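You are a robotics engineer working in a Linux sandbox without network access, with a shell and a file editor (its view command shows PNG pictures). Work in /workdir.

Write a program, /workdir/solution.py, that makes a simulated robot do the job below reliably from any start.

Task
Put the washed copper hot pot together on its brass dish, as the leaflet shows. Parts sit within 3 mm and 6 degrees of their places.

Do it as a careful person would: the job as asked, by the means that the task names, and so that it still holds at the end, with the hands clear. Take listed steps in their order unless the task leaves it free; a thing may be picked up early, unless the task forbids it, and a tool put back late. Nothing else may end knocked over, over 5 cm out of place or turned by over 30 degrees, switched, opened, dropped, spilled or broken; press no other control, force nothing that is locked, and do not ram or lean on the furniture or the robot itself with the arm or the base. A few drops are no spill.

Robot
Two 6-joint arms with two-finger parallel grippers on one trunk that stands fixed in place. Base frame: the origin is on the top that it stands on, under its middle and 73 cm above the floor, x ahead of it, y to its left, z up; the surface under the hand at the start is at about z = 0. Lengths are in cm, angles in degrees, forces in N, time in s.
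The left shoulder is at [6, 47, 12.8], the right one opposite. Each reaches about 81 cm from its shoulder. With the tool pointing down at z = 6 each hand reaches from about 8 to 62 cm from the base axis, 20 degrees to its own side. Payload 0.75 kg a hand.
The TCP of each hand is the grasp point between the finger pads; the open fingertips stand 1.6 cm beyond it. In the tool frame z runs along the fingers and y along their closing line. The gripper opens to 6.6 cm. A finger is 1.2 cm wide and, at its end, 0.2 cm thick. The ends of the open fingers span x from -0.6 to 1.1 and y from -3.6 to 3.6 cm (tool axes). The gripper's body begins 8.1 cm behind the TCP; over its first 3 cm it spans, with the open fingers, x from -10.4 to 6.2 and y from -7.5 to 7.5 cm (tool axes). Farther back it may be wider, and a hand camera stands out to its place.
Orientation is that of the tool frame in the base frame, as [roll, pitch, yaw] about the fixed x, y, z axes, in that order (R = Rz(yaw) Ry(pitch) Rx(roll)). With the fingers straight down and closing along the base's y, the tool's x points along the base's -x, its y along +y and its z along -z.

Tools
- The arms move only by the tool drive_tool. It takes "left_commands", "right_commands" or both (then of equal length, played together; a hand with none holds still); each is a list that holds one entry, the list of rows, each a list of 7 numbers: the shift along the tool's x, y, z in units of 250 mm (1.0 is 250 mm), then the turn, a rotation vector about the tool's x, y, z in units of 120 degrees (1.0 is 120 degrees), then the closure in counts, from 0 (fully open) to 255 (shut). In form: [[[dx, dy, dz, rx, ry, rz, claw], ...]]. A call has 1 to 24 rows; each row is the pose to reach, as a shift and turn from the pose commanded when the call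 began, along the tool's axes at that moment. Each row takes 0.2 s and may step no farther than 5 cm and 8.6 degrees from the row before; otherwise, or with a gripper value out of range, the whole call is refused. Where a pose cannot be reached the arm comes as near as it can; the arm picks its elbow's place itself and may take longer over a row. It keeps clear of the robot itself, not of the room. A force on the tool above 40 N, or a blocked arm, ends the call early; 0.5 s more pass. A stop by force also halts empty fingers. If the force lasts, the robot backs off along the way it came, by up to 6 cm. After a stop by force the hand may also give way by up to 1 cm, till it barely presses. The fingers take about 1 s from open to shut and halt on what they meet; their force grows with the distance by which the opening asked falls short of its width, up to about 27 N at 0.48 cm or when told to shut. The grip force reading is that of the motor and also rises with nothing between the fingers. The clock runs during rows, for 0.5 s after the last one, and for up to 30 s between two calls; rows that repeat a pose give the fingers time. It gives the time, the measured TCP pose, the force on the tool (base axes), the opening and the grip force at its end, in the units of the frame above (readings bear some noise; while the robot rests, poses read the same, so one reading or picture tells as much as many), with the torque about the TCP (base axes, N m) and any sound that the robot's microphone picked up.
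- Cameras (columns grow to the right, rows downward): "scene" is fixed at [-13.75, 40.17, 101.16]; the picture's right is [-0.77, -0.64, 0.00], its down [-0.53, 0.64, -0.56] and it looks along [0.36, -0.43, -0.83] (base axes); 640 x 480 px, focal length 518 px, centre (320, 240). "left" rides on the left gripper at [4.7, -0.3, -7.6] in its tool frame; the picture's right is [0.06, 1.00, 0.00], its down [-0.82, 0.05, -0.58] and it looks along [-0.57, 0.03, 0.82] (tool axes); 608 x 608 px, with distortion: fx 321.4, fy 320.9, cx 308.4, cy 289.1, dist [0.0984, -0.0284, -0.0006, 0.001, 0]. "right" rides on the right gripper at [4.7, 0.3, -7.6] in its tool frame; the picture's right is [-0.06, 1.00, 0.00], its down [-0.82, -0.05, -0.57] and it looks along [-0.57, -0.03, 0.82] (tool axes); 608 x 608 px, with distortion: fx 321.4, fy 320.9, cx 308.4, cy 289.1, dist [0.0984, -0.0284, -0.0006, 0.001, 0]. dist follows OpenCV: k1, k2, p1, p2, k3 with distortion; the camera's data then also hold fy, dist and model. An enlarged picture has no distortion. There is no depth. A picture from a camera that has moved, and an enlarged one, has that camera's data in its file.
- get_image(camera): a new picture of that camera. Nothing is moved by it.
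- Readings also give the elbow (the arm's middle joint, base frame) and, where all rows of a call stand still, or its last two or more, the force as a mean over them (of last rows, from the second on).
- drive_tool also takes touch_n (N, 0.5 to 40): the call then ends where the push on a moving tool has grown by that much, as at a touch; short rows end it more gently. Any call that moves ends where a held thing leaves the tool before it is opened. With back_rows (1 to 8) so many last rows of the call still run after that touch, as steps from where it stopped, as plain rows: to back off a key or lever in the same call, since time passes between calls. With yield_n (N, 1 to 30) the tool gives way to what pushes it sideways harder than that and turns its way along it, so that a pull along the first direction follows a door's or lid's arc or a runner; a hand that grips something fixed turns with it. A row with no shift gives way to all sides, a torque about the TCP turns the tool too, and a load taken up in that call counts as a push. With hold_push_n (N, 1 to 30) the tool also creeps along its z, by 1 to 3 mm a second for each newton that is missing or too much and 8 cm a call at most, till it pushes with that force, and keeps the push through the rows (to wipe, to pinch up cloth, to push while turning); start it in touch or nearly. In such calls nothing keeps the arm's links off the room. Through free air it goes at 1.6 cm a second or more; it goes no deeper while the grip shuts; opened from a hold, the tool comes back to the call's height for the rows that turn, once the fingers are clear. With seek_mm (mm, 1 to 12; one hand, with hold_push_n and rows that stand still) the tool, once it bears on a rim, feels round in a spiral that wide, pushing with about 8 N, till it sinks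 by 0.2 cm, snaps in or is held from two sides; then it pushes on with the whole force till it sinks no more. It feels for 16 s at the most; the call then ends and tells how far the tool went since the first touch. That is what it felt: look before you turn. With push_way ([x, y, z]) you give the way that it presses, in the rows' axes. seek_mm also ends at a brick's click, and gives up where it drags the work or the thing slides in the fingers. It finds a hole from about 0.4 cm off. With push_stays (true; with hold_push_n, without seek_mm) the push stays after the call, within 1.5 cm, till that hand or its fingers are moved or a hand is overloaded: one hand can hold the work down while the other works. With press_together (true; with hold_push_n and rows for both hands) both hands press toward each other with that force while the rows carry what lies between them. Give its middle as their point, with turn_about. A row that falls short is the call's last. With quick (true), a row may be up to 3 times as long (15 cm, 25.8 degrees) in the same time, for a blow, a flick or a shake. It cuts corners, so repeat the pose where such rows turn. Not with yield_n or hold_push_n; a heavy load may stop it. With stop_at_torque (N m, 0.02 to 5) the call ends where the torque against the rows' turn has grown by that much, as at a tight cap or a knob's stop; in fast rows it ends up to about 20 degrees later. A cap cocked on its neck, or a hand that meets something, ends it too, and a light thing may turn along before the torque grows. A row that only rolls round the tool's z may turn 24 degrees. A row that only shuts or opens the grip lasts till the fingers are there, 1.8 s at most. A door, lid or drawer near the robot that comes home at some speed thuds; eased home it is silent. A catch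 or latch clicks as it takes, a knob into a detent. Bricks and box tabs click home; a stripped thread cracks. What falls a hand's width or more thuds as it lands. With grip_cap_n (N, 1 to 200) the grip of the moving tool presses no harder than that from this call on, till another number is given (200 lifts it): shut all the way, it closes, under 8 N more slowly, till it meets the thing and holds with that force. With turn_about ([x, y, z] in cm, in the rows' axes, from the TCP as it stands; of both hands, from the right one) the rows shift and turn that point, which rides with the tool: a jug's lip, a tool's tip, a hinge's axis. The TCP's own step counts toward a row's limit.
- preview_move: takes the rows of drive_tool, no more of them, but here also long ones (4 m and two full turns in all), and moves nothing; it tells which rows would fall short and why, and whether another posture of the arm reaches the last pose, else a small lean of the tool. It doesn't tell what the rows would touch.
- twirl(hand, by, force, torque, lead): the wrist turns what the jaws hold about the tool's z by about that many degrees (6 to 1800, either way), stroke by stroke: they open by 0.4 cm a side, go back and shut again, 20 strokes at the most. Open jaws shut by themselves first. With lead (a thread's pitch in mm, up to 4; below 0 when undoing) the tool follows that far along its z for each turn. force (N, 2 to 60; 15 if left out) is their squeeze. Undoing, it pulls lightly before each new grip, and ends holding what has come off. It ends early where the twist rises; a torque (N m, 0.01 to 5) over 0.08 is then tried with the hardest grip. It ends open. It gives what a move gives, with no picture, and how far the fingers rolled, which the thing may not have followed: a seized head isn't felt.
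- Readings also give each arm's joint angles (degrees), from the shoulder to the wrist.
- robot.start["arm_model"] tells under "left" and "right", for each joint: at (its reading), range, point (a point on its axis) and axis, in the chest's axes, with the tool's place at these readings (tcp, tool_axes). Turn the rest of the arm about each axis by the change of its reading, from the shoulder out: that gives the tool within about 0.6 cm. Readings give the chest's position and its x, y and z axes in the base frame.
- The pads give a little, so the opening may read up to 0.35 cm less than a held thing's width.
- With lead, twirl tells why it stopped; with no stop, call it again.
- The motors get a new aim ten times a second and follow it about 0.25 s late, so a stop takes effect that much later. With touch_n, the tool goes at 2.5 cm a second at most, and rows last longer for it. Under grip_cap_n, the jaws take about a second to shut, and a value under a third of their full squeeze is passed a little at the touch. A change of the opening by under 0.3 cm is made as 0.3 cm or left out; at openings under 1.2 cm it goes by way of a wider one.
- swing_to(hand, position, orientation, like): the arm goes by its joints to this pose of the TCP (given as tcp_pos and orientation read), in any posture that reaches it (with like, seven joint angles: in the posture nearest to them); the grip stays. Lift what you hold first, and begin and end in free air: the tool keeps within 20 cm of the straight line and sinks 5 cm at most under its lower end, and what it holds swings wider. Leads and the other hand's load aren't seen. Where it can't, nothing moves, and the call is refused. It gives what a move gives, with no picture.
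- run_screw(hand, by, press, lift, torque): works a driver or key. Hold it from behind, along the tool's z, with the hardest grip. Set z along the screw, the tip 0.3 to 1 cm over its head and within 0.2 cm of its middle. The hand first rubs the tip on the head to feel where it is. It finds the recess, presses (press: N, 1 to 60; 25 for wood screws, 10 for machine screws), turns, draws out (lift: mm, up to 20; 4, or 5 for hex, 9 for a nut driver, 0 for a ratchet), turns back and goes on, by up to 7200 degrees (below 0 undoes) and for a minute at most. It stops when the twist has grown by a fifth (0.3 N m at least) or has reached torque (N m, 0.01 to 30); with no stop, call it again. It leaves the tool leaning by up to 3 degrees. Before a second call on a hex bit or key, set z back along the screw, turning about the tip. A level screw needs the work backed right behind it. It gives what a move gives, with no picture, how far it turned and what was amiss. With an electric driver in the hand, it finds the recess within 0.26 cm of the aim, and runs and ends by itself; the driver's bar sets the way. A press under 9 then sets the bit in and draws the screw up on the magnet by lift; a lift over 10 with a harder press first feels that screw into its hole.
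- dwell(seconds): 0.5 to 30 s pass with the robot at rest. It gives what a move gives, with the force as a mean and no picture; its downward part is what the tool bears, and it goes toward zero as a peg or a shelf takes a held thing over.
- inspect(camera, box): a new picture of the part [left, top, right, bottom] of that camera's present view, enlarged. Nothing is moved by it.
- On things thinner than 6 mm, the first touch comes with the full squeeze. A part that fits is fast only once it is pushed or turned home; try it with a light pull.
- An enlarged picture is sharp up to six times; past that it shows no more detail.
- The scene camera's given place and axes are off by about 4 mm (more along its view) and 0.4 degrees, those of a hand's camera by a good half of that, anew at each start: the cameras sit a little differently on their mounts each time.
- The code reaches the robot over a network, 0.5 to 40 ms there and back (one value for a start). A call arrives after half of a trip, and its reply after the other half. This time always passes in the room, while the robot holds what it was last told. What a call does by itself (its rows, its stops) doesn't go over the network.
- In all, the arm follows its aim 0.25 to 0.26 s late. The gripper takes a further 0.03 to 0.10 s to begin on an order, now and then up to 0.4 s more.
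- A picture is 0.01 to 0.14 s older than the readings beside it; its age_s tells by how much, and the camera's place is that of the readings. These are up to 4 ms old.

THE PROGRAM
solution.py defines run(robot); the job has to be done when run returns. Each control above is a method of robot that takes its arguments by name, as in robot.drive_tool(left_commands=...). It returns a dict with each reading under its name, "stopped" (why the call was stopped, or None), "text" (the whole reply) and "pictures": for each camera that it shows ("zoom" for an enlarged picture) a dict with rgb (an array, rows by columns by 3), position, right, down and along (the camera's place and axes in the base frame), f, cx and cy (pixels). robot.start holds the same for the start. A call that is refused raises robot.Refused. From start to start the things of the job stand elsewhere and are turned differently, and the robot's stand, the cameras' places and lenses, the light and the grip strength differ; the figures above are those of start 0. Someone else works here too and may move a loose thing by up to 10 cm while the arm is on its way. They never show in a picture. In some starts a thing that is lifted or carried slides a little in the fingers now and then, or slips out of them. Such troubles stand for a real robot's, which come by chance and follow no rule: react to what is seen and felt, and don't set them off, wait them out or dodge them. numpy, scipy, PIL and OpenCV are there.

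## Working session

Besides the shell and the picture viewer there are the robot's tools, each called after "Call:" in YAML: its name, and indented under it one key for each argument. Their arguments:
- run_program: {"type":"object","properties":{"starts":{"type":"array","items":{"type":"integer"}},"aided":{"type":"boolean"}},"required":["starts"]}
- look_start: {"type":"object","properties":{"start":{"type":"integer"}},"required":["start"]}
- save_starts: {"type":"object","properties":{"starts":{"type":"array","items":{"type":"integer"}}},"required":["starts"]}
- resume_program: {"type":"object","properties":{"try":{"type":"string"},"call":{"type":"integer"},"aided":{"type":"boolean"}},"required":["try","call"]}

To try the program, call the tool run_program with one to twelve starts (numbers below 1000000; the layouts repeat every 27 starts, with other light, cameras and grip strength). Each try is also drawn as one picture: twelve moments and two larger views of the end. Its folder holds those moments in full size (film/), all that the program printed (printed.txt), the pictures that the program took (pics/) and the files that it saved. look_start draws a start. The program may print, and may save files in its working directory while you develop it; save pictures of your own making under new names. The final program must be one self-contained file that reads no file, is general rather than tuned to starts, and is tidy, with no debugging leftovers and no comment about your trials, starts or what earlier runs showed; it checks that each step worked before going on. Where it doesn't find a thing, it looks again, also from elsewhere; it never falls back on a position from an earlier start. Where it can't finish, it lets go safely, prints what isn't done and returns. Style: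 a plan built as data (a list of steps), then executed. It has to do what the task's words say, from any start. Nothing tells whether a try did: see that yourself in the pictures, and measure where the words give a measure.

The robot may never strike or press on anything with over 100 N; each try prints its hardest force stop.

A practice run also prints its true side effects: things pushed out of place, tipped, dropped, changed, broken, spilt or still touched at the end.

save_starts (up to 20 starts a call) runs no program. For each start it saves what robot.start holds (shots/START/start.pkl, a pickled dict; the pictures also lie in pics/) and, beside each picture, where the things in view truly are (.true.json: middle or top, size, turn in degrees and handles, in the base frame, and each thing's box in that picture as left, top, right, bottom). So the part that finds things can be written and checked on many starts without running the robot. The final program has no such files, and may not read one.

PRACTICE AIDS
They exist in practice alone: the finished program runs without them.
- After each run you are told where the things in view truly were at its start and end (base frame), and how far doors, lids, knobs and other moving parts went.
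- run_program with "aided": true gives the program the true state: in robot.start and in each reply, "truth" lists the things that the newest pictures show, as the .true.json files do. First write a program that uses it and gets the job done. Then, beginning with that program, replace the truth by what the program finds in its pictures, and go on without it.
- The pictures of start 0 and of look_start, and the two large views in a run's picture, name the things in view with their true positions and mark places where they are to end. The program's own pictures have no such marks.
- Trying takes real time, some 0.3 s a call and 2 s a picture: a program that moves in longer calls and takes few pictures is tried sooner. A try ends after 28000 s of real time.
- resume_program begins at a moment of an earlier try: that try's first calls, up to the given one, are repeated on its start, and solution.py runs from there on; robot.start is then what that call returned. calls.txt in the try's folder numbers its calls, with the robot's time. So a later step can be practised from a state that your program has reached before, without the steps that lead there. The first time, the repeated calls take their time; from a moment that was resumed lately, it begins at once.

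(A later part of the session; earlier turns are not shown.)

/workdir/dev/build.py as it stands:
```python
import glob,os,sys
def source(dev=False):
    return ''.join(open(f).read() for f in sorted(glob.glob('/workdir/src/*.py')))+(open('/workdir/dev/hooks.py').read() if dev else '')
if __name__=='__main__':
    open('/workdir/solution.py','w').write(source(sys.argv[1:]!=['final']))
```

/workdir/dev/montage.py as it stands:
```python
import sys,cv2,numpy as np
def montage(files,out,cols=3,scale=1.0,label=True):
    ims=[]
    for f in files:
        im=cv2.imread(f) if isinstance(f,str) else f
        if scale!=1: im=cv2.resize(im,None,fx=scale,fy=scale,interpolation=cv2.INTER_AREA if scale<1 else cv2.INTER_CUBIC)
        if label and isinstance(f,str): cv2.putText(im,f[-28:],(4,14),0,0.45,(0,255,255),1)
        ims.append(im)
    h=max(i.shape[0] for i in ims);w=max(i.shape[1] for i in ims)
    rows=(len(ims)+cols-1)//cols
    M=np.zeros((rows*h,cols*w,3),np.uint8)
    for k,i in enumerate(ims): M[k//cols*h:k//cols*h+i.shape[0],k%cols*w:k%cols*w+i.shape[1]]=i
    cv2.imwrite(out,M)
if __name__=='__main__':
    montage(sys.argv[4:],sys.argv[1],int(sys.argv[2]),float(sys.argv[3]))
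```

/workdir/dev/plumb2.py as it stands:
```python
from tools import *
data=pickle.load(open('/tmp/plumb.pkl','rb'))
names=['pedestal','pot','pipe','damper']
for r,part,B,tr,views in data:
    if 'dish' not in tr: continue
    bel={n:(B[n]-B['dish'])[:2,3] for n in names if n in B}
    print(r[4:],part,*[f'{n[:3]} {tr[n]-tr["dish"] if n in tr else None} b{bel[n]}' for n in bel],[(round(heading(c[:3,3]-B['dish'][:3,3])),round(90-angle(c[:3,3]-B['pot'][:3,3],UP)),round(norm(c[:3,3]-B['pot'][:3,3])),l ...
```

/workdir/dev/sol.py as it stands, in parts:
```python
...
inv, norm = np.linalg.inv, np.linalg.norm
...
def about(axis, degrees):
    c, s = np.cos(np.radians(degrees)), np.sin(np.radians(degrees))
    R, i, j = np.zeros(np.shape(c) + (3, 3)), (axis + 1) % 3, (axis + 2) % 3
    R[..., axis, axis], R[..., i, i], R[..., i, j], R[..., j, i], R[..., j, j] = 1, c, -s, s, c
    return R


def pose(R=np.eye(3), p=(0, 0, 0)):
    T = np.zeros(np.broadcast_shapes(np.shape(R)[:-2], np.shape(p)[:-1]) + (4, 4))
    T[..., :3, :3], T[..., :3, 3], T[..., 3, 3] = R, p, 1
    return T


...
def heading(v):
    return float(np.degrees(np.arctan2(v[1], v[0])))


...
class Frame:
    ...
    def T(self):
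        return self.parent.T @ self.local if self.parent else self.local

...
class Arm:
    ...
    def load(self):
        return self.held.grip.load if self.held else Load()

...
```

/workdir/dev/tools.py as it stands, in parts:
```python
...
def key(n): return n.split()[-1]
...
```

```bash
cd /workdir; cat src/50_arm.py; cd dev; export OMP_NUM_THREADS=1; python3 plumb2.py | grep damper
```

```text
# ---------------------------------------------------------------- arms

OPEN = 6.6
FINGERTIP = np.array([0.28, 0, 1.6])
DOWN = np.diag([-1.0, 1.0, -1.0])
FLANGE = about(1, 90)
JOINT_RANGE = np.array([[-135, 135], [-70, 70], [16, 158], [-110, 110], [15, 123], [-171, 171]], float)
JOINT_OFFSETS = np.array([1.2, 0.8, 1.0, 2.5, 1.5, 3.0])
JOINT_PLAY = np.array([0.27, 1.6, -0.65, 0.22, 0.45, 0.25])
FADE = (1, 0.85, 0.85, 0.65, 0.65, 0.35, 0.35, 0, 0)
SLACK = spread(0.15, 0.35)
FINGER = np.array([(x, y, z) for z, xs, thick in ((1.6, (-0.25, 0.8), 0.2), (-4.5, (-1.3, 2.1), 2.7), (-8.1, (-1.4, 2.0), 2.6))
                   for x in xs for y in (0, thick)])
FINGER_BALLS = np.array([(-0.05, 0.12, 1.35, 0.25), (0.6, 0.12, 1.35, 0.25), (-0.05, 0.35, 0.4, 0.45), (0.65, 0.35, 0.4, 0.45),
                         (-0.05, 0.6, -0.9, 0.65), (0.75, 0.6, -0.9, 0.65), (0, 0.95, -2.6, 1.0), (0.8, 0.95, -2.6, 1.0),
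                         (0.3, 1.3, -5.0, 2.0), (0.3, 1.3, -7.3, 2.0)])
HAND_BALLS = np.array([(x, y, -10.2, 2.8) for x in (-4, 0, 3.6) for y in (-5, 0, 5)]
                      + [(-8.2, y, -10.4, 3.0) for y in (-2.5, 2.5)]
                      + [(5.2, 0, -8.8, 2.6), (-7, 0, -14, 3.8), (0, 0, -14, 4.8), (0, 0, -18, 4.5)])
LINK_BALLS = np.array([(0.5, 0, 4.5), (0.75, 0, 4.5), (1, 0, 5), (1, 0.2, 4), (1, 0.4, 4), (1, 0.6, 4), (1, 0.8, 4), (1, 1, 4.5)])


class Linkage(Frame):
    """An arm's six joints, in degrees. Their errors are the offsets of the true angles from the read ones."""

    def __init__(self, belief, lengths, parent):
        super().__init__(belief, np.eye(4), np.diag(JOINT_OFFSETS ** 2), parent)
        self.lengths, self.read, self.offsets = lengths, np.zeros(6), np.zeros(6)

    def forward(self, q):
        """The tool's pose, the elbow and the wrist, from the shoulder."""
        q = np.moveaxis(q, -1, 0)
        upper = about(2, q[0]) @ about(1, q[1])
        fore = upper @ about(1, q[2] - 90)
        hand = fore @ about(0, q[3]) @ about(1, q[4]) @ about(0, q[5])
        elbow = upper[..., 2] * self.lengths[0]
        wrist = elbow + fore[..., 0] * self.lengths[1]
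        return pose(hand @ FLANGE, wrist + hand[..., 0] * self.lengths[2]), elbow, wrist

    def inverse(self, T):
        def arccos(value):
            return np.degrees(np.arccos(np.clip(value, -1, 1)))

        def arctan(y, x):
            return np.degrees(np.arctan2(y, x))

        a, b, c = self.lengths
        wrist = T[..., :3, 3] - c * T[..., :3, 2]
        d = norm(wrist, axis=-1)
        azimuth = arctan(wrist[..., 1], wrist[..., 0])
        shoulder = arccos(wrist[..., 2] / d) - arccos((a * a + d * d - b * b) / (2 * a * d))
        bend = arccos((d * d - a * a - b * b) / (2 * a * b))
        M = (about(2, azimuth) @ about(1, shoulder + bend - 90)).swapaxes(-1, -2) @ T[..., :3, :3] @ FLANGE.T
        return np.stack([azimuth, shoulder, bend, arctan(M[..., 1, 0], -M[..., 2, 0]), arccos(M[..., 0, 0]),
                         arctan(M[..., 0, 1], M[..., 0, 2])], -1)

    def freedom(self):
        return step_between(self.local, self.forward(self.read + self.offsets + 0.01 * np.eye(6))[0]).T / 0.01

    def correct(self, step):
        self.offsets = self.offsets + step
        self.local = self.forward(self.read + self.offsets)[0]


class Arm:
    """Drives one hand to true poses, making up for the joints' offsets and friction."""

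    def __init__(self, robot, belief, side):
        self.robot, self.side, self.held = robot, side, None
        start, model = robot.start, robot.start["arm_model"][side]
        points = np.array([model["point"][i] for i in (1, 3, 5)] + [model["tcp"]])
        self.shoulder = pose(p=points[0] + start["chest position"])
        self.base = Frame(belief, self.shoulder, spread(0.4, 0.3))
        self.joints = Linkage(belief, norm(np.diff(points, axis=0), axis=1), self.base)
        self.tool = Frame(belief, np.eye(4), SLACK, self.joints)
        self.note(start)
        self.mount = inv(self.reading) @ camera_pose(start["pictures"][side])
        self.camera = Frame(belief, self.mount, spread(0.2, 0.25), self.tool)
        self.aim, self.sag, self.trials, self.claw = self.joints.read, np.zeros(6), 0, 0

    def note(self, reply):
        """Takes in the readings of a reply."""
        R = Rotation.from_euler("xyz", reply[self.side + "_orientation"], degrees=True).as_matrix()
        self.reading, self.opening = pose(R, reply[self.side + "_tcp_pos"]), reply[self.side + "_opening"]
        read = self.joints.inverse(inv(self.shoulder) @ self.reading)
        keep = np.exp(-norm(read - self.joints.read) / 30)
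        self.tool.local = nudged(np.eye(4), keep * step_between(np.eye(4), self.tool.local))
        self.tool.loosen((1 - keep ** 2) * SLACK, keep)
        self.joints.read = read
        self.joints.correct(0)

    def solve(self, poses):
        """The joint readings at which the tool truly has those poses."""
        return self.joints.inverse(inv(self.base.T) @ poses @ inv(self.tool.local)) - self.joints.offsets

    @property
    def load(self):
        return self.held.grip.load if self.held else Load()

    def stretch(self, q, load, ease=0):
        """The cost of an elbow that is too straight for the load, less an ease, and of a hand too far out."""
        T, _, wrist = self.joints.forward(q)
        reach = (norm(T[..., :2, 3], axis=-1) + norm(wrist[..., :2], axis=-1)) / 2
        return ((load.bend - ease - q[..., 2]).clip(0) / 6) ** 2 + ((reach - load.reach).clip(0) / 1.2) ** 2

    def strain(self, q, load=Load(), ease=0):
        """How awkward a posture is with that load; infinite beyond the joints' ranges."""
        room = np.minimum(q - JOINT_RANGE[:, 0], JOINT_RANGE[:, 1] - q)
        cost = (6 * np.exp(-room.clip(0) / [5, 5, 14, 15, 9, 10])).sum(axis=-1) + (abs(q[..., 3]) + abs(q[..., 5])) / 200
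        return np.where((room > 0).all(axis=-1), cost + self.stretch(q, load, ease), np.inf)

    def overstretched(self, q):
        """Whether the elbow is so straight that its friction would stop the arm with what it holds."""
        return q[..., 2] < (self.load.bend - 24 if self.held else JOINT_RANGE[2, 0])

    def balls(self, q, opening):
        """Centres and radii of spheres round the fingers, the hand and the links, in that order."""
        T, elbow, wrist = self.joints.forward(q + self.joints.offsets)
        finger = FINGER_BALLS + [0, opening / 2, 0, 0]
        hand = np.vstack([finger, finger * [1, -1, 1, 1], HAND_BALLS])
        links = LINK_BALLS[:, :1] * elbow[..., None, :] + LINK_BALLS[:, 1:2] * (wrist - elbow)[..., None, :]
        centres = apply(self.base.T, np.concatenate([apply(T, hand[:, :3]), links], axis=-2))
        return centres, np.r_[hand[:, 3], LINK_BALLS[:, 2]]

    def body(self, first=0):
        return Balls(np.column_stack(self.balls(self.joints.read, self.opening))[first:])

    def fingers(self):
        return [(Block((FINGER + [0, self.opening / 2, 0]) * [1, side, 1]), self.tool.T) for side in (1, -1)]

    def send(self, aims):
        """Plays joint aims as rows and returns whether they ran through. Raises if the hand lost what it held."""
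        rows = inv(self.joints.forward(self.aim)[0]) @ self.joints.forward(aims)[0]
        rows = np.c_[rows[:, :3, 3] / 25, np.degrees(turn_of(rows[:, :3, :3])) / 120]
        commands = [[[*map(float, row), self.claw] for row in rows]]
        try:
            reply = self.robot.drive_tool(**{self.side + "_commands": commands})
        except self.robot.Refused as refusal:
            raise Trouble(f"a move of the {self.side} arm was refused: {refusal}")
        self.note(reply)
        short = "out of reach" in reply["text"]
        self.aim = self.joints.read if short or reply["stopped"] else aims[-1]
        if self.held and not self.holds(self.held):
            raise Trouble(f"the {self.held.name} left the fingers")
        if short:
            raise Trouble(f"a pose was out of the {self.side} arm's reach")
        return not reply["stopped"]

    def holds(self, thing):
        return abs(self.opening - thing.grip.width) < 0.3

    @staticmethod
    def effort(steps):
        """The number of brisk rows that steps take."""
        return np.maximum(norm(steps[..., :3], axis=-1) / 3.0, np.degrees(norm(steps[..., 3:], axis=-1)) / 5.5)

    def play(self, path, tremor=0, stalls=3):
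        """Sends joint angles with sag and tremor added. Goes on more calmly after a stop that friction explains."""
        tremor = np.broadcast_to(tremor, len(path))
        aims = np.vstack([self.aim, path + self.sag + np.outer(tremor, JOINT_PLAY)])
        poses = self.joints.forward(aims)[0]
        counts = np.ceil(self.effort(step_between(poses[:-1], poses[1:])) / 1.5).clip(1).astype(int)
        aims = np.array([a + (b - a) * (k + 1) / n for a, b, n in zip(aims, aims[1:], counts) for k in range(n)])
        if not all(map(self.send, np.array_split(aims, -(-len(aims) // 24)))):
            if not stalls or self.joints.read[2] > self.load.bend + 5:
                raise Trouble(f"the {self.side} arm was stopped on its way")
            reached = norm(path - self.joints.read, axis=1).argmin()
            self.play(path[reached:], tremor[reached:] / 2, stalls - 1)

    def follow(self, poses):
        """Goes through true tool poses, one a row."""
        for part in np.array_split(self.solve(poses), -(-len(poses) // 22)):
            self.play(part)
            lag, self.trials = self.aim - self.joints.read, 0
            self.sag = self.sag.clip(lag - abs(JOINT_PLAY), lag + abs(JOINT_PLAY)).clip(-4, 4)

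    def line(self, goal, pace):
        step = step_between(self.tool.T, goal)
        count = int(self.effort(step) / pace) + 1
        return nudged(self.tool.T, np.outer(np.arange(1, count + 1) / count, step))

    def glide(self, goal, pace):
        """A slow straight move with a fading tremor, which keeps friction from holding the joints off their aims."""
        path = self.solve(self.line(goal, pace))
        tremor = np.r_[np.ones(len(path) - 1), FADE]
        tremor[-2::-2] *= -1
        self.play(path[np.arange(len(tremor)).clip(0, len(path) - 1)], tremor)

    def settle(self, goal, point=(0, 0, 0), within=0.1, tries=6):
        """Closes in on a pose through free air, learning the sag, until that point of the tool is in place."""
        for _ in range(tries):
            miss = apply(goal, point) - apply(self.tool.T, point)
            twist = np.degrees(norm(step_between(self.tool.T, goal)[3:]))
            if self.trials and norm(miss[:2]) < within and abs(miss[2]) < 2.5 * within and twist < 0.3 + 5 * within:
                return
            self.glide(goal, 0.25)
            self.trials += 1
            self.sag = (self.sag + (self.aim - self.joints.read - self.sag) / min(self.trials, 2)).clip(-4, 4)

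    def height_over(self, goal):
        return self.tool.T[2, 3] - goal[2, 3]

    def grip(self, opening):
        claw = int(round(255 * (1 - min(opening, OPEN) / OPEN)))
        if claw != self.claw or opening - self.opening > 0.3:
            self.claw = claw
            self.play(self.aim[None] - self.sag)
start401 damper ped [0. 0.] b[ 0.01 -0.04] pot [-0.1 -0.1] b[-0.07 -0.02] pip [-0.1  0. ] b[-0.05  0.11] dam [-0.1  0. ] b[-0.01  0.06] [(132, 38, 28, 6), (88, 38, 28, 7), (-143, 38, 29, 7), (-83, 39, 28, 6)]
start406 damper ped [0.1 0. ] b[ 0.07 -0.07] pot [0.1 0. ] b[ 0.09 -0.05] pip [ 0.  -0.1] b[ 0.01 -0.09] dam [0. 0.] b[ 0.06 -0.02] [(137, 39, 29, 6), (62, 30, 27, 7), (-137, 38, 28, 6), (-63, 30, 27, 7)]
start417 damper ped [0.  0.1] b[-0.07  0.  ] pot [-0.1  0.2] b[-0.09  0.17] pip [0.  0.1] b[-0.02  0.09] dam [0. 0.] b[0.04 0.04] [(133, 39, 28, 5), (74, 29, 27, 7), (-137, 38, 29, 7), (-76, 30, 28, 6)]
start419 damper ped [0.  0.2] b[0.05 0.  ] pot [-0.1  0.2] b[-0.01  0.04] pip [-0.1  0.1] b[-0.06  0.03] dam [-0.1  0.1] b[-0.02  0.03] [(143, 40, 29, 6), (84, 39, 29, 6), (-132, 38, 28, 6), (-87, 39, 28, 7)]
start424 damper ped [0.1 0. ] b[0.03 0.03] pot [ 0.2 -0.1] b[ 0.12 -0.06] pip [ 0.2 -0.2] b[ 0.09 -0.11] dam [ 0.1 -0.2] b[ 0.07 -0.11] [(138, 39, 28, 6), (64, 30, 27, 7), (-125, 37, 28, 7), (-66, 31, 28, 7)]
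start425 damper ped [0. 0.] b[ 0.07 -0.03] pot [0.  0.1] b[0.09 0.04] pip [0. 0.] b[0.04 0.1 ] dam [0. 0.] b[ 0.01 -0.  ] [(139, 39, 28, 5), (79, 30, 28, 7), (-132, 39, 28, 6), (-73, 39, 28, 7)]
start427 damper ped [-0.1  0.1] b[-0.05  0.02] pot [-0.1  0.2] b[-0.08 -0.05] pip [-0.1  0.2] b[-0.02  0.07] dam [-0.1  0.3] b[-0.01  0.11] [(138, 39, 29, 6), (79, 38, 28, 7), (-143, 39, 28, 6), (-69, 29, 27, 7)]
start428 damper ped [-0.1  0. ] b[-0.05  0.02] pot [-0.1  0. ] b[-0.12  0.01] pip [-0.3 -0.1] b[-0.12  0.04] dam [-0.2 -0.1] b[-0.05  0.02] [(132, 38, 28, 7), (88, 38, 28, 6), (-142, 38, 29, 7), (-83, 38, 28, 6)]
start429 damper ped [0.2 0. ] b[0.14 0.01] pot [0.1 0.1] b[0.09 0.01] pip [ 0.1 -0.1] b[ 0.08 -0.1 ] dam [ 0.  -0.1] b[ 0.02 -0.1 ] [(136, 39, 29, 6), (77, 30, 28, 7), (-131, 38, 28, 7), (-71, 30, 27, 7)]
start430 damper ped [0.  0.1] b[0.02 0.06] pot [0.  0.1] b[0.04 0.05] pip [-0.1  0.1] b[-0.09  0.02] dam [-0.1  0. ] b[-0.06 -0.05] [(128, 39, 28, 5), (69, 29, 28, 7), (-142, 38, 28, 6), (-67, 29, 28, 7)]
start431 damper ped [0.1 0.1] b[0.09 0.07] pot [0.1 0.2] b[0.14 0.14] pip [0.2 0.1] b[0.17 0.1 ] dam [0.2 0.1] b[0.16 0.07] [(135, 39, 29, 6), (75, 30, 27, 6), (-130, 38, 28, 6), (-71, 30, 27, 7)]
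start432 damper ped [0. 0.] b[0.09 0.05] pot [0. 0.] b[ 0.05 -0.06] pip [0.  0.1] b[-0.02 -0.09] dam [0.1 0.1] b[ 0.03 -0.05] [(137, 40, 29, 6), (92, 39, 29, 6), (-140, 38, 28, 6), (-81, 38, 28, 7)]
```

View /workdir/start0/pics/000_scene.png

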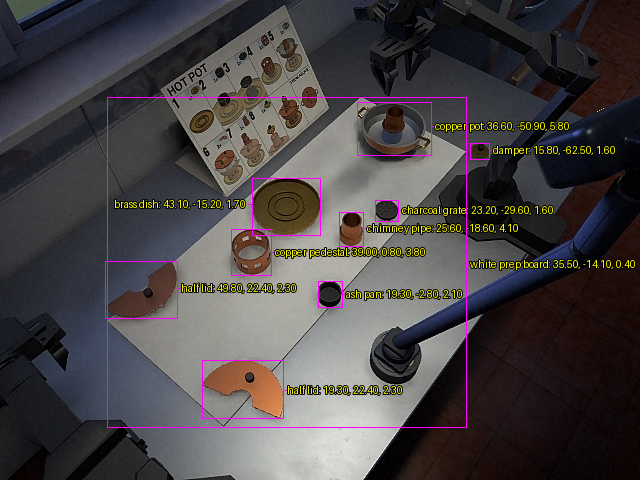

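```bash
cd /workdir; ls start0 start0/pics; ls shots | head -3; ls shots/1/ shots/1/pics; cat shots/1/pics/*scene*.true.json | head -c 3000; ls runs/036_start401
```

```text
start0:
pics

start0/pics:
000_left.json
000_left.png
000_right.json
000_right.png
000_scene.json
000_scene.png
0
1
10
shots/1/:
pics
start.pkl

shots/1/pics:
000_left.json
000_left.png
000_left.true.json
000_right.json
000_right.png
000_right.true.json
000_scene.json
000_scene.png
000_scene.true.json
{"time_s": 0.0, "things": [{"name": "brass dish", "centre": [34.9, -0.7, 1.7], "size": [16.6, 16.6, 1.8], "yaw": -91.0, "tilt": 0, "foot_top_z": [0.8, 2.6], "box": [276, 231, 351, 275]}, {"name": "ash pan", "centre": [21.3, -2.6, 2.1], "size": [5.2, 5.2, 2.6], "yaw": 113.0, "tilt": 0, "foot_top_z": [0.8, 3.4], "box": [361, 248, 385, 272]}, {"name": "charcoal grate", "centre": [19.4, -12.0, 1.6], "size": [5.6, 5.6, 1.6], "yaw": -179.0, "tilt": 0, "foot_top_z": [0.8, 2.4], "box": [385, 231, 410, 249]}, {"name": "copper pedestal", "centre": [49.4, 5.8, 3.8], "size": [8.2, 8.2, 6.0], "yaw": -97.0, "tilt": 0, "foot_top_z": [0.8, 6.8], "box": [223, 217, 262, 261]}, {"name": "copper pot", "centre": [41.1, -24.2, 5.8], "size": [22.1, 16.7, 10.0], "yaw": 76.0, "tilt": 0, "foot_top_z": [0.8, 10.8], "box": [324, 154, 370, 202]}, {"name": "half lid", "centre": [45.3, 41.4, 2.3], "size": [17.0, 8.2, 3.0], "yaw": 58.0, "tilt": 0, "foot_top_z": [0.8, 3.8], "box": [106, 327, 195, 378]}, {"name": "half lid", "centre": [20.8, 38.6, 2.3], "size": [17.0, 8.2, 3.0], "yaw": 101.0, "tilt": 0, "foot_top_z": [0.8, 3.8], "box": [238, 356, 303, 431]}, {"name": "chimney pipe", "centre": [23.7, -36.1, 4.1], "size": [5.3, 5.3, 6.6], "yaw": 112.0, "tilt": 0, "foot_top_z": [0.8, 7.4], "box": [406, 161, 429, 193]}, {"name": "damper",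 "centre": [7.7, -27.4, 1.6], "size": [5.0, 5.0, 3.2], "yaw": 122.0, "tilt": 0, "foot_top_z": [0.0, 3.2], "box": [456, 212, 478, 229]}, {"name": "white prep board", "centre": [34.9, -0.7, 0.4], "size": [92.0, 35.0, 0.8], "yaw": -91.0, "tilt": 0, "foot_top_z": [0.0, 0.8], "box": [118, 145, 455, 437]}, {"name": "hot pot leaflet", "centre": [66.0, 0.4, 13.3], "size": [42.0, 19.3, 26.5], "yaw": -92.0, "tilt": 0, "foot_top_z": [0.0, 26.5], "box": [96, 81, 277, 282]}]}calls.txt
film
film.png
fits.pkl
log.txt
pics
plumb.pkl
printed.txt
solution.py
v
```

```bash
cd /workdir/dev; cat cum.py; cat ends.py; wc truthends.txt; head -5 truthends.txt; tail -20 ../runs/035_start422/printed.txt; cat tools.py | head -60
```

```text
from tools import *
for run in sorted(glob.glob('runs/'+sys.argv[1])):
    F=pickle.load(open(run+'/fits.pkl','rb'));calls=sorted({r['call'] for r in F})[-2:];txt=''
    for c in calls:
        d={r['name']:r['T'] for r in F if r['call']==c}
        ref=d.get('dish',d.get('pot'))
        if ref is not None: txt+=' | '+('dish' if 'dish' in d else 'pot')+': '+' '.join(f"{k[:4]} {(T-ref)[:2,3]}" for k,T in d.items() if T is not ref)
    print(run[9:],txt)
# how far the aligned part was from its true seat estimate just before the first push
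import glob,re,sys,collections,numpy as np
C=collections.defaultdict(list)
for f in sorted(sum((glob.glob(f'runs/{r}_*/log.txt') for r in sys.argv[1:]),[])):
    cur=None
    for l in open(f):
        m=re.search(r'PLACE (\w+)',l)
        if m: cur=m[1];rel=None
        elif cur and 'watch None' in l: rel=np.array(re.search(r'rel \[(.*?)\]',l)[1].split(),float)
        elif cur and 'glide off' in l and rel is not None: C[cur].append(np.hypot(*rel[:2]));cur=None
for k,v in C.items(): print(k,len(v),np.percentile(v,[50,90,100]).round(2))
  35  385 2330 truthends.txt
033_start289 29.1 12.4  29.1 12.3  29.2 12.3  29.2 12.2  29.2 12.3
033_start400 39.2 -5.0  39.2 -5.0  39.3 -4.9  39.3 -5.1  39.3 -5.1
033_start401 44.8 3.6  44.8 3.5  44.8 3.5  44.8 3.4  44.8 3.4
033_start402 40.1 -7.1  40.1 -7.1  40.0 -7.0  40.0 -7.1  40.0 -7.2
033_start403 32.1 -12.5  32.2 -12.5  32.2 -12.5  32.2 -12.4  32.2 -12.5
Setback: the damper is not where it was.
The hot pot stands assembled on its dish.
calls 383 pics 143 wall 646 cpu 58 clock 770.7
import sys,pickle,json,glob,time; sys.path.insert(0,'/workdir/dev')
import build; open('/workdir/dev/sol.py','w').write(build.source())
from sol import *
from montage import montage
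np.set_printoptions(precision=2,suppress=True,linewidth=170)
def key(n): return n.split()[-1]
def truthpose(t):
    n=key(t['name']);R=about(2,t['yaw']);c=np.array(t['centre'])
    if t['tilt']: R=about(1,-t['tilt'])@R
    return pose(R,c-R@[0,4.4 if n=='lid' else 0,dict(dish=1.8,pan=2.6,grate=1.6,pedestal=6,pot=10,lid=3,pipe=6.6,damper=3.2)[n]/2])
def draw(pic,items,scale=1,img=None,gain=True):
    im=pic.rgb[:,:,::-1].copy() if img is None else img
    if gain: im=(255*(im/255.)**.65).astype(np.uint8)
    im=cv2.resize(im,None,fx=scale,fy=scale,interpolation=cv2.INTER_CUBIC)
    for it in items:
        cam,shape,T=it[:3];sc=it[3] if len(it)>3 else ()
        px,n,m,_=outline(pic,cam,shape,T,sc)
        if not len(px): continue
        st,ex=pic.peaks(px,n,4);w=pull(st,ex,m,np.zeros(6),1.)[0]
        for p,k in zip(px,w): cv2.circle(im,tuple(np.rint(((p+.5)*scale-.5)*8).astype(int)),8,(0,255,0) if k>.3 else (255,0,255),-1,cv2.LINE_AA,3)
    return im
def loadpic(f):
    d=json.load(open(f[:-4]+'.json'));d['rgb']=cv2.imread(f)[:,:,::-1];return Picture(d)
```

```bash
cd /workdir/dev; export OMP_NUM_THREADS=1; cat > plumb4.py <<'EOF'
from tools import *
for d in sorted(glob.glob('runs/%s_*'%sys.argv[1])):
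    rec=pickle.load(open(d+'/plumb.pkl','rb'))[-1]
    B=rec['belief'];T={}
    for t in rec['truth']: T.setdefault(key(t['name']),[]).append(t)
    pot=T['pot'][0];dish=T['dish'][0];txt=''
    for l in T.get('lid',[]):
        dy=(l['yaw']-pot['yaw']+90)%180-90; y=l['yaw']-dy
        nominal=about(2,y)@[0,4.4,0]
        txt+=f" | dyaw {dy:.0f} vs pot {(about(2,-y)@(np.array(l['centre'])-pot['centre']-nominal))[:2]} vs dish {norm((np.array(l['centre'])-dish['centre']-nominal)[:2]):.2f}"
    for n in ('lid 1','lid 2'):
        m=inv(B['pot'])@B[n]; m=pose(about(2,180*(n=='lid 2')))@m
        txt+=f" | bel {m[:2,3]} {heading(m[:3,0]):.1f}"
    print(d[9:],txt)
EOF
python3 plumb4.py 036
```

```text
(no output)
```

```bash
cd /workdir; export OMP_NUM_THREADS=1; python3 dev/plumb4.py 036
```

```text
start401  | dyaw -1 vs pot [0.12 0.08] vs dish 0.17 | dyaw 0 vs pot [ 0.07 -0.01] vs dish 0.13 | bel [ 0.03 -0.02] -0.7 | bel [ 0.11 -0.01] 0.2
start406  | dyaw 0 vs pot [-0.09  0.04] vs dish 0.01 | dyaw 0 vs pot [ 0.08 -0.06] vs dish 0.01 | bel [-0.01 -0.01] -0.2 | bel [ 0.08 -0.12] 0.2
start417  | dyaw 0 vs pot [-0.09 -0.04] vs dish 0.12 | dyaw 0 vs pot [0.12 0.03] vs dish 0.10 | bel [-0.06 -0.1 ] -0.5 | bel [ 0.07 -0.05] 0.6
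start419  | dyaw 1 vs pot [-0.14 -0.02] vs dish 0.11 | dyaw 0 vs pot [ 0.   -0.02] vs dish 0.22 | bel [-0.03 -0.04] 0.0 | bel [-0.07 -0.02] 1.2
start424  | dyaw 0 vs pot [ 0.16 -0.06] vs dish 0.08 | dyaw 0 vs pot [-0.02  0.07] vs dish 0.17 | bel [-0.03 -0.  ] -0.4 | bel [ 0.11 -0.1 ] -0.2
start425  | dyaw 1 vs pot [-0.1   0.07] vs dish 0.19 | dyaw 0 vs pot [-0.    0.06] vs dish 0.05 | bel [-0.05  0.01] 0.2 | bel [ 0.1  -0.02] -0.2
start427  | dyaw 0 vs pot [ 0.   -0.02] vs dish 0.22 | dyaw 1 vs pot [-0.07  0.05] vs dish 0.14 | bel [0.02 0.01] -0.5 | bel [-0.02 -0.  ] 0.3
start428  | dyaw -1 vs pot [ 0.14 -0.01] vs dish 0.15 | dyaw 0 vs pot [-0.05  0.06] vs dish 0.16 | bel [0.03 0.04] -0.9 | bel [-0.02 -0.03] 0.9
start429  | dyaw 0 vs pot [-0.01  0.04] vs dish 0.10 | dyaw 0 vs pot [-0.12 -0.13] vs dish 0.15 | bel [ 0.02 -0.08] -0.1 | bel [-0.07 -0.02] -0.2
start430  | dyaw 1 vs pot [-0.19  0.02] vs dish 0.29 | dyaw 0 vs pot [-0.09 -0.  ] vs dish 0.03 | bel [-0.05  0.02] -0.1 | bel [-0.1  -0.04] 0.0
start431  | dyaw 0 vs pot [-0.06  0.04] vs dish 0.23 | dyaw 0 vs pot [-0.07 -0.06] vs dish 0.14 | bel [ 0.03 -0.04] -0.2 | bel [-0.06  0.03] -0.4
start432  | dyaw 1 vs pot [-0.13  0.06] vs dish 0.14 | dyaw 1 vs pot [-0.06 -0.07] vs dish 0.09 | bel [-0.02  0.06] -0.7 | bel [-0.09 -0.1 ] -0.3
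```

```bash
cd /workdir; cat src/60_world.py; cat src/10_geometry.py; cat dev/build.py dev/ed.py
```

```text
# ---------------------------------------------------------------- planning

BOARD = 0.8
LEANS = np.array([-20, -10, 0, 10, 20, 30, 40, 50, 65, 80])
YAWS = np.arange(0, 360, 15)
RELAY_COST = 14.0
FIXTURES = [(Shape([Lathe([(0, 0), (wide, 0), (wide, foot), (thin, foot), (thin, high), (0, high)])]), pose(p=(x, y, 0)))
            for x, y, wide, foot, thin, high in ((-3, 0, 6.5, 7, 3.5, 60), (6, 47, 11.4, 8.8, 5, 16), (6, -47, 11.4, 8.8, 5, 16))]


class Thing(Frame):
    def __init__(self, belief, name):
        super().__init__(belief, np.eye(4), spread(1, 1))
        self.name, self.kind = name, name.split()[0]
        self.known = self.dropped = self.in_scene = self.checked = False
        self.shape, self.grip = SHAPES[self.kind], GRIPS.get(self.kind)
        self.core = 0.45 * np.ptp(self.shape.skin[:, 1])
        if self.grip:
            grip, sides = self.grip, (1, -1) if self.grip.wall else (0,)
            self.leans, side = np.array(list(product(LEANS, sides)), float).T
            sine, cosine = np.sin(np.radians(self.leans)), np.cos(np.radians(self.leans))
            pinch = np.c_[0 * side, grip.wall * side, grip.low + 0.5 * abs(sine) + grip.deep * cosine]
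            tools = pose(about(1, -self.leans) @ DOWN, pinch) @ pose(p=grip.deep * UP - FINGERTIP)
            self.grasps = pose(about(2, YAWS), (*grip.at, 0)) @ tools[:, None]

    @property
    def middle(self):
        return apply(self.T, self.shape.middle)

    @property
    def last(self):
        """Where it was last known to be, if it ever was."""
        return self.middle if self.local[:3, 3].any() else None

    def spun(self, yaw):
        """A turn of the thing about the point where it is gripped."""
        pivot = pose(p=(*self.grip.at, 0))
        return pivot @ pose(about(2, yaw)) @ inv(pivot)


def distance_from(obstacles, points):
    return np.min([shape.distance(apply(inv(T), points)) for shape, T in obstacles], axis=0)


def clearance(points, obstacles):
    """Distance from the table, from the leaflet that leans behind the work, from the robot and from the obstacles."""
    leaflet = 0.94 * (54.5 + 0.35 * points[..., 2] - points[..., 0])
    return np.min([points[..., 2], leaflet, distance_from(obstacles + FIXTURES, points)], axis=0)


def by_yaw(table):
    """A table of grasp costs, for each yaw that the thing might have."""
    return np.array([np.roll(table, -k, axis=-1) for k in range(len(YAWS))])


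def cheapest(table):
    return np.unravel_index(table.argmin(), table.shape)


class Planner:
    """Chooses arms, grasps, viewpoints and routes that keep clear of everything known."""

    def __init__(self, arms, things):
        self.arms, self.things = arms, things
        self.chance, self.setbacks, self.tried = np.random.default_rng(0), 0, []

    def known(self, *skip):
        stack = self.things["dish"].known
        return [thing for thing in self.things.values()
                if thing.known and thing not in skip and (stack or not isinstance(thing.parent, Thing))]

    def lost(self):
        return [thing for thing in self.things.values() if not thing.known]

    def obstacles(self, *skip):
        """What the arms keep clear of. That includes the stack while its dish is being searched for."""
        return [(thing.shape, thing.T) for thing in self.things.values() if thing.known and thing not in skip]

    def other(self, arm):
        return self.arms[arm is self.arms[0]]

    def grasp_costs(self, thing, T, hover, obstacles=None):
        """The cost of holding the thing at T, and at a hover from there, by arm, lean and yaw of the grasp."""
        obstacles = self.obstacles(thing) if obstacles is None else obstacles
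        fingers, tables = 2 * len(FINGER_BALLS), []
        for arm in self.arms:
            cost = (np.where(thing.leans > 0, thing.leans / 28, thing.leans / 12) ** 2)[:, None] + 0 * YAWS
            for shift in hover, np.zeros(3):
                q = arm.solve(shifted(T @ thing.grasps, shift))
                cost = cost + arm.strain(q, thing.grip.load, -2 * self.setbacks) / 2
            usable = np.isfinite(cost)
            if usable.any():
                centres, radii = arm.balls(q[usable], thing.grip.room)
                room = clearance(centres, obstacles)
                room[:, fingers:] = np.minimum(room[:, fingers:], thing.shape.distance(apply(inv(T), centres[:, fingers:]))) - 0.8
                room -= radii
                cost[usable] += np.where(room.min(axis=1) > 0.1, (1.5 * np.exp(-room.clip(0) / 0.6)).sum(axis=1), np.inf)
                own = distance_from(FIXTURES, arm.balls(q[usable], OPEN)[0]) - radii
                cost[usable] += 8 * (1.3 - own.min(axis=1)).clip(0)
            tables.append(cost)
        return np.array(tables)

    def source_costs(self, thing, T=None):
        return self.grasp_costs(thing, thing.T if T is None else T, 6 * UP)

    def seat_costs(self, thing, step, seat, obstacles=None):
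        return self.grasp_costs(thing, seat, seat[:3, :3] @ [0, step.aside, step.high + 1], obstacles)

    @staticmethod
    def transfer_cost(source, target):
        return min((source + target).min(), source.min() + target.min() + 1.5 * RELAY_COST)

    def lid_costs(self, pot):
        """For each yaw of the pot at that pose, how hard the lids are to put on."""
        steps = [step for step in PLAN if step.yaw is not None]
        lids = [self.things[step.part] for step in steps]
        sources, costs = [self.source_costs(lid) for lid in lids], []
        for T in pot @ pose(about(2, YAWS)):
            target = self.seat_costs(lids[0], steps[0], T @ pose(p=steps[0].rise * UP), [(SHAPES["pot"], T)])
            costs.append([self.transfer_cost(source, target) for source in sources])
        costs = np.minimum(costs, 200)
        return (costs + np.roll(costs[:, ::-1], len(YAWS) // 2, axis=0)).min(axis=1)

    def free_spots(self, thing):
        """Poses on the board where the thing has room, each with a cost for how cramped it is in each yaw."""
        grid = product(np.arange(20 + thing.shape.radius * 0.6, 48, 4), np.arange(-32, 33, 4), [BOARD])
        prism = np.vstack([thing.shape.skin * [1, 1, 0] + height * UP for height in (1, 4, 8)])
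        prisms, obstacles = apply(thing.spun(YAWS), prism), self.obstacles(thing)
        for spot in np.array(list(grid)) - [*thing.grip.at, 0]:
            room = distance_from(obstacles, prisms + spot).min(axis=1)
            if room.max() > 1.2:
                yield pose(p=spot), np.where(room > 1.2, 5 * (3 - room).clip(0), np.inf)

    def resting_place(self, arm):
        """Where the arm can set down what it holds."""
        thing = arm.held
        free = list(self.free_spots(thing))
        if not free:
            raise Trouble(f"no room to set the {thing.name} down")
        spots, cramped = zip(*free)
        places = np.concatenate([spot @ thing.spun(YAWS) for spot in spots])
        tools = places @ inv(thing.local)
        q = arm.solve(tools)
        cost = arm.strain(q) + arm.strain(arm.solve(shifted(tools, 4 * UP)), arm.load)
        cost += np.concatenate(cramped) + self.setbacks * self.chance.random(len(q))
        cost += 0.1 * norm(places[:, :3, 3] - thing.T[:3, 3], axis=1)
        centres, radii = arm.balls(q, thing.grip.room)
        cost += 30 * (0.5 - (clearance(centres, self.obstacles(thing)) - radii).min(axis=1)).clip(0)
        if np.isinf(cost.min()):
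            raise Trouble(f"no place to set the {thing.name} down")
        return places[cost.argmin()]

    def hemmed_in(self, arm):
        centres, radii = arm.balls(arm.joints.read, arm.opening)
        everything = [(thing.shape, thing.T) for thing in self.things.values()]
        return (clearance(centres, everything) - radii).min() < 4

    def leg(self, thing, step, seat):
        """Arm, grasp and the thing's pose at the end of its next move, and whether that is its seat; or None.

        Where no grasp suits both ends, the thing is first set down on a free spot."""
        source = self.source_costs(thing)
        for arm, tool in self.tried:
            alike = ((thing.T @ thing.grasps)[..., :3, :3] * tool[:3, :3]).sum(axis=(2, 3)) - 3
            source[self.arms.index(arm)] += 5 * np.exp(3 * alike)
        extra = np.zeros(len(YAWS)) if step.yaw is None else np.where(YAWS, np.inf, 0)
        if thing.kind == "pot":
            extra = self.lid_costs(seat)
        targets = by_yaw(self.seat_costs(thing, step, seat)) + (extra - extra.min())[:, None, None, None]
        k, a, *grasp = index = cheapest(source + targets)
        best = (source + targets)[index], (self.arms[a], thing.grasps[tuple(grasp)], seat @ thing.spun(YAWS[k]), True)
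        onward = targets.min(axis=0)
        if best[0] > source.min() + onward.min() + RELAY_COST:
            for spot, cramped in self.free_spots(thing):
                between = by_yaw(self.source_costs(thing, spot))
                total = source + between + (between + onward).min(axis=(1, 2, 3), keepdims=True)
                total += RELAY_COST + cramped[:, None, None, None] + 0.03 * norm(spot[:3, 3] - thing.T[:3, 3])
                k, a, *grasp = index = cheapest(total)
                if total[index] < best[0]:
                    best = total[index], (self.arms[a], thing.grasps[tuple(grasp)], spot @ thing.spun(YAWS[k]), False)
        return best[1] if np.isfinite(best[0]) else None

    def hover(self, arm, thing, tool, clear):
        """A pose short of the grasp from which the arm's camera has the thing well in view."""
        up, back = np.array(list(product(clear + np.arange(1.5, 10, 1.5), range(-3, 13, 3)))).T
        hovers = shifted(tool, np.outer(up, UP) - np.outer(back, tool[:3, 2] * [1, 1, 0]))
        q = arm.solve(hovers)
        centres, radii = arm.balls(q, OPEN)
        ahead = unit(apply(inv(hovers @ arm.camera.local), thing.middle[None]))[:, 0, 2]
        cost = arm.strain(q) + 30 * (1 - ahead) + 0.6 * abs(up - clear - 6)
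        cost += 10 * (1.5 - (clearance(centres, self.obstacles()) - radii).min(axis=1)).clip(0)
        return hovers[cost.argmin()]

    def vantages(self, arm, target, distance, elevation, screens, baseline=None):
        """Tool poses from which the arm's camera looks at the target past its own fingers, the best first."""
        home = heading(arm.shoulder[:3, 3] - target)
        azimuth, slope, away = np.array(list(product(home + np.arange(-105, 106, 15), elevation + np.arange(-10, 31, 10),
                                                     distance * np.array([0.85, 1, 1.2, 1.45, 1.8])))).T
        back = (about(2, azimuth) @ about(1, -slope))[..., 0]
        right = unit(np.cross(back, UP))
        cameras = pose(np.stack([right, np.cross(right, back), -back], -1) @ about(0, -22), target + away[:, None] * back)
        tools = cameras @ inv(arm.camera.local)
        q = arm.solve(tools)
        cost = arm.strain(q) + 4 * away / distance + ((slope - elevation) / 15) ** 2
        if baseline is not None:
            cost += 3 * (back @ baseline) ** 2
        usable = np.flatnonzero(np.isfinite(cost))
        centres, radii = arm.balls(q[usable], OPEN)
        room = clearance(centres, self.obstacles(arm.held) + [(self.other(arm).body(), np.eye(4))]) - radii
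        usable = usable[room.min(axis=1) > 4.5]
        usable = usable[np.argsort(cost[usable])[:60]]
        marks = target + np.vstack([np.zeros(3), 2 * np.eye(3), -2 * np.eye(3)[:2]])
        for i in usable:
            cost[i] += 12 * screened(marks, cameras[i, :3, 3], screens).mean()
        return tools[usable[np.argsort(cost[usable])]]

    def route(self, arm, goal):
        """Tool poses to the goal, round the shoulder. A held thing goes upright and as low as is clear."""
        held, shoulder = arm.held, arm.shoulder[:3, 3]
        upright = DOWN
        if held:
            axis = held.local[:3, 2]
            upright = about(1, np.degrees(np.arctan2(-axis[0], -axis[2]))) @ DOWN

        def polar(T):
            azimuth = heading(T[:3, 3] - shoulder)
            M = about(2, -azimuth) @ T[:3, :3] @ upright.T
            tilt = swing(UP, M[:, 2])
            return np.array([norm((T[:3, 3] - shoulder)[:2]), azimuth, T[2, 3], heading((tilt.T @ M)[:, 0]), *turn_of(tilt)[:2]])

        def poses(stops):
            radius, azimuth, height, spin = stops.T[:4]
            R = about(2, azimuth)
            return pose(R @ turn(np.c_[stops[:, 4:], 0 * spin]) @ about(2, spin) @ upright,
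                        R[..., 0] * radius[:, None] + np.c_[np.tile(shoulder[:2], (len(spin), 1)), height])

        def between(stops, places):
            return np.array([np.interp(places, np.arange(len(stops)), column) for column in stops.T]).T

        def bends(end, height, pull):
            inner = end - [pull, 0, 0, 0, 0, 0]
            return [end, inner + [0, 0, max(height - end[2], 0), 0, 0, 0], inner + [0, 0, height - end[2], 0, 0, 0]]

        def cost(stops):
            T = poses(stops)
            rows = arm.effort(step_between(T[:-1], T[1:]))
            if not held:
                return rows.sum()
            above = ((stops[1:, 2] + stops[:-1, 2]) / 2 - lowest).clip(0)
            return rows @ (1 + 0.25 * above) + arm.stretch(arm.solve(T), arm.load, 8).max()

        first, last = polar(arm.tool.T), polar(goal)
        lowest = BOARD + 2.8 - (apply(held.local, held.shape.skin) @ upright[2]).min() if held else 17.0
        options = [np.array(bends(first, height, a) + bends(last, height, b)[::-1])
                   for height, a, b in product(lowest + np.array([0, 2, 4, 7, 10, 14, 18, 23]), *[(0, 6, 13, 22, -8)] * 2)]
        if not held or norm(goal[:3, 3] - arm.tool.T[:3, 3]) < 15:
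            options.append(np.array([first, last]))
        options.sort(key=cost)
        obstacles, partner = self.obstacles(held), self.other(arm).body()
        for margin, stops in product((2.6, 1.5, 0.7, 0.3)[:3 + (self.setbacks > 1)], options):
            places = np.linspace(0, len(stops) - 1, 16 * len(stops))
            T = poses(between(stops, places))
            gone = np.r_[0, np.cumsum(arm.effort(step_between(T[:-1], T[1:])) + 1e-6)]
            pace = 0.65 if held else 1.0
            share = np.linspace(0, 1, int(gone[-1] / pace * 1.3) + 3)
            along = gone[-1] * (share - 0.1 * np.sin(2 * np.pi * share) / np.pi)
            T = poses(between(stops, np.interp(along, gone, places)))
            q = arm.solve(T)
            excess = np.maximum(JOINT_RANGE[:, 0] - q, q - JOINT_RANGE[:, 1])
            if (excess > np.maximum(excess[0], excess[-1]).clip(0) + 3).any() or abs(np.diff(q, axis=0)).max() > 25:
                continue
            centres, radii = arm.balls(q, arm.opening)
            if held:
                centres = np.concatenate([centres, apply(T @ held.local, held.shape.skin)], axis=1)
                radii = np.r_[radii, np.zeros(len(held.shape.skin))]
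            room = (np.minimum(clearance(centres, obstacles), partner.distance(centres) - 1.5) - radii).min(axis=1)
            need = np.minimum(margin, np.minimum(room[0] + 0.5 * along, room[-1] + 0.5 * (gone[-1] - along)) - 0.3)
            if (room >= need).all():
                return T[1:]
        raise Trouble(f"no clear way for the {arm.side} arm")
"""Puts the copper hot pot together on its brass dish.

PLAN lists the steps. The parts are found by laying models of their edges on the pictures. One Gaussian belief holds
the errors of the cameras, the joints and the parts, so that each picture also corrects the arms. While one hand
lowers a part into its seat, the camera of the other watches from the side.
Lengths are in cm and angles in degrees; rotation vectors are in radians.
"""
from itertools import product
from typing import NamedTuple

import cv2
import numpy as np
from scipy.ndimage import gaussian_filter1d
from scipy.spatial import ConvexHull
from scipy.spatial.transform import Rotation

inv, norm = np.linalg.inv, np.linalg.norm
UP = np.array([0.0, 0.0, 1.0])


class Trouble(Exception):
    """A move or a check did not go as planned."""


SETBACKS = (Trouble, ArithmeticError, ValueError, cv2.error)    # a degenerate fit counts as a failed check


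# ---------------------------------------------------------------- geometry

def turn(vectors):
    return Rotation.from_rotvec(vectors).as_matrix()


def turn_of(R):
    return Rotation.from_matrix(R).as_rotvec()


def about(axis, degrees):
    c, s = np.cos(np.radians(degrees)), np.sin(np.radians(degrees))
    R, i, j = np.zeros(np.shape(c) + (3, 3)), (axis + 1) % 3, (axis + 2) % 3
    R[..., axis, axis], R[..., i, i], R[..., i, j], R[..., j, i], R[..., j, j] = 1, c, -s, s, c
    return R


def pose(R=np.eye(3), p=(0, 0, 0)):
    T = np.zeros(np.broadcast_shapes(np.shape(R)[:-2], np.shape(p)[:-1]) + (4, 4))
    T[..., :3, :3], T[..., :3, 3], T[..., 3, 3] = R, p, 1
    return T


def apply(T, points):
    shift = T[:3, 3] if T.ndim == 2 else T[..., None, :3, 3]
    return np.asarray(points, float) @ T[..., :3, :3].swapaxes(-1, -2) + shift


def unit(v):
    v = np.asarray(v, float)
    return v / np.maximum(norm(v, axis=-1, keepdims=True), 1e-12)


def shifted(T, shift):
    return pose(T[..., :3, :3], T[..., :3, 3] + shift)


def nudged(T, step):
    """T after a shift and a turn about its own origin, both in the outer axes."""
    return pose(turn(step[..., 3:]) @ T[:3, :3], T[:3, 3] + step[..., :3])


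def step_between(A, B):
    return np.concatenate([B[..., :3, 3] - A[..., :3, 3], turn_of(B[..., :3, :3] @ A[..., :3, :3].swapaxes(-1, -2))], -1)


def angle(a, b):
    return float(np.degrees(np.arccos(np.clip(unit(a) @ unit(b), -1, 1))))


def heading(v):
    return float(np.degrees(np.arctan2(v[1], v[0])))


def wrap(degrees, period=360):
    return (degrees + period / 2) % period - period / 2


def swing(a, b):
    """The shortest turn from direction a to direction b."""
    return turn(unit(np.cross(a, b)) * np.radians(angle(a, b)))


def spread(shift, tilt, yaw=None):
    """Covariance of a pose from its standard deviations in cm and degrees."""
    turns = np.radians([tilt, tilt, tilt if yaw is None else yaw])
    return np.diag(np.r_[np.broadcast_to(shift, 3), turns] ** 2)


def lever(arm):
    """Maps a step of a frame to the step of a frame that rides on it at that offset."""
    M = np.eye(6)
    M[:3, 3:] = np.cross(arm, np.eye(3))
    return M
import glob,os,sys
def source(dev=False):
    return ''.join(open(f).read() for f in sorted(glob.glob('/workdir/src/*.py')))+(open('/workdir/dev/hooks.py').read() if dev else '')
if __name__=='__main__':
    open('/workdir/solution.py','w').write(source(sys.argv[1:]!=['final']))
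def sub(p, old, new, count=1):
    p='/workdir/'+p;s=open(p).read(); assert old in s, (p, old); open(p,'w').write(s.replace(old,new) if count==0 else s.replace(old,new,count))
def between(p, a, b, new):
    p='/workdir/'+p;s=open(p).read(); i=s.index(a); j=s.index(b,i) if b else len(s); open(p,'w').write(s[:i]+new+s[j:])
```

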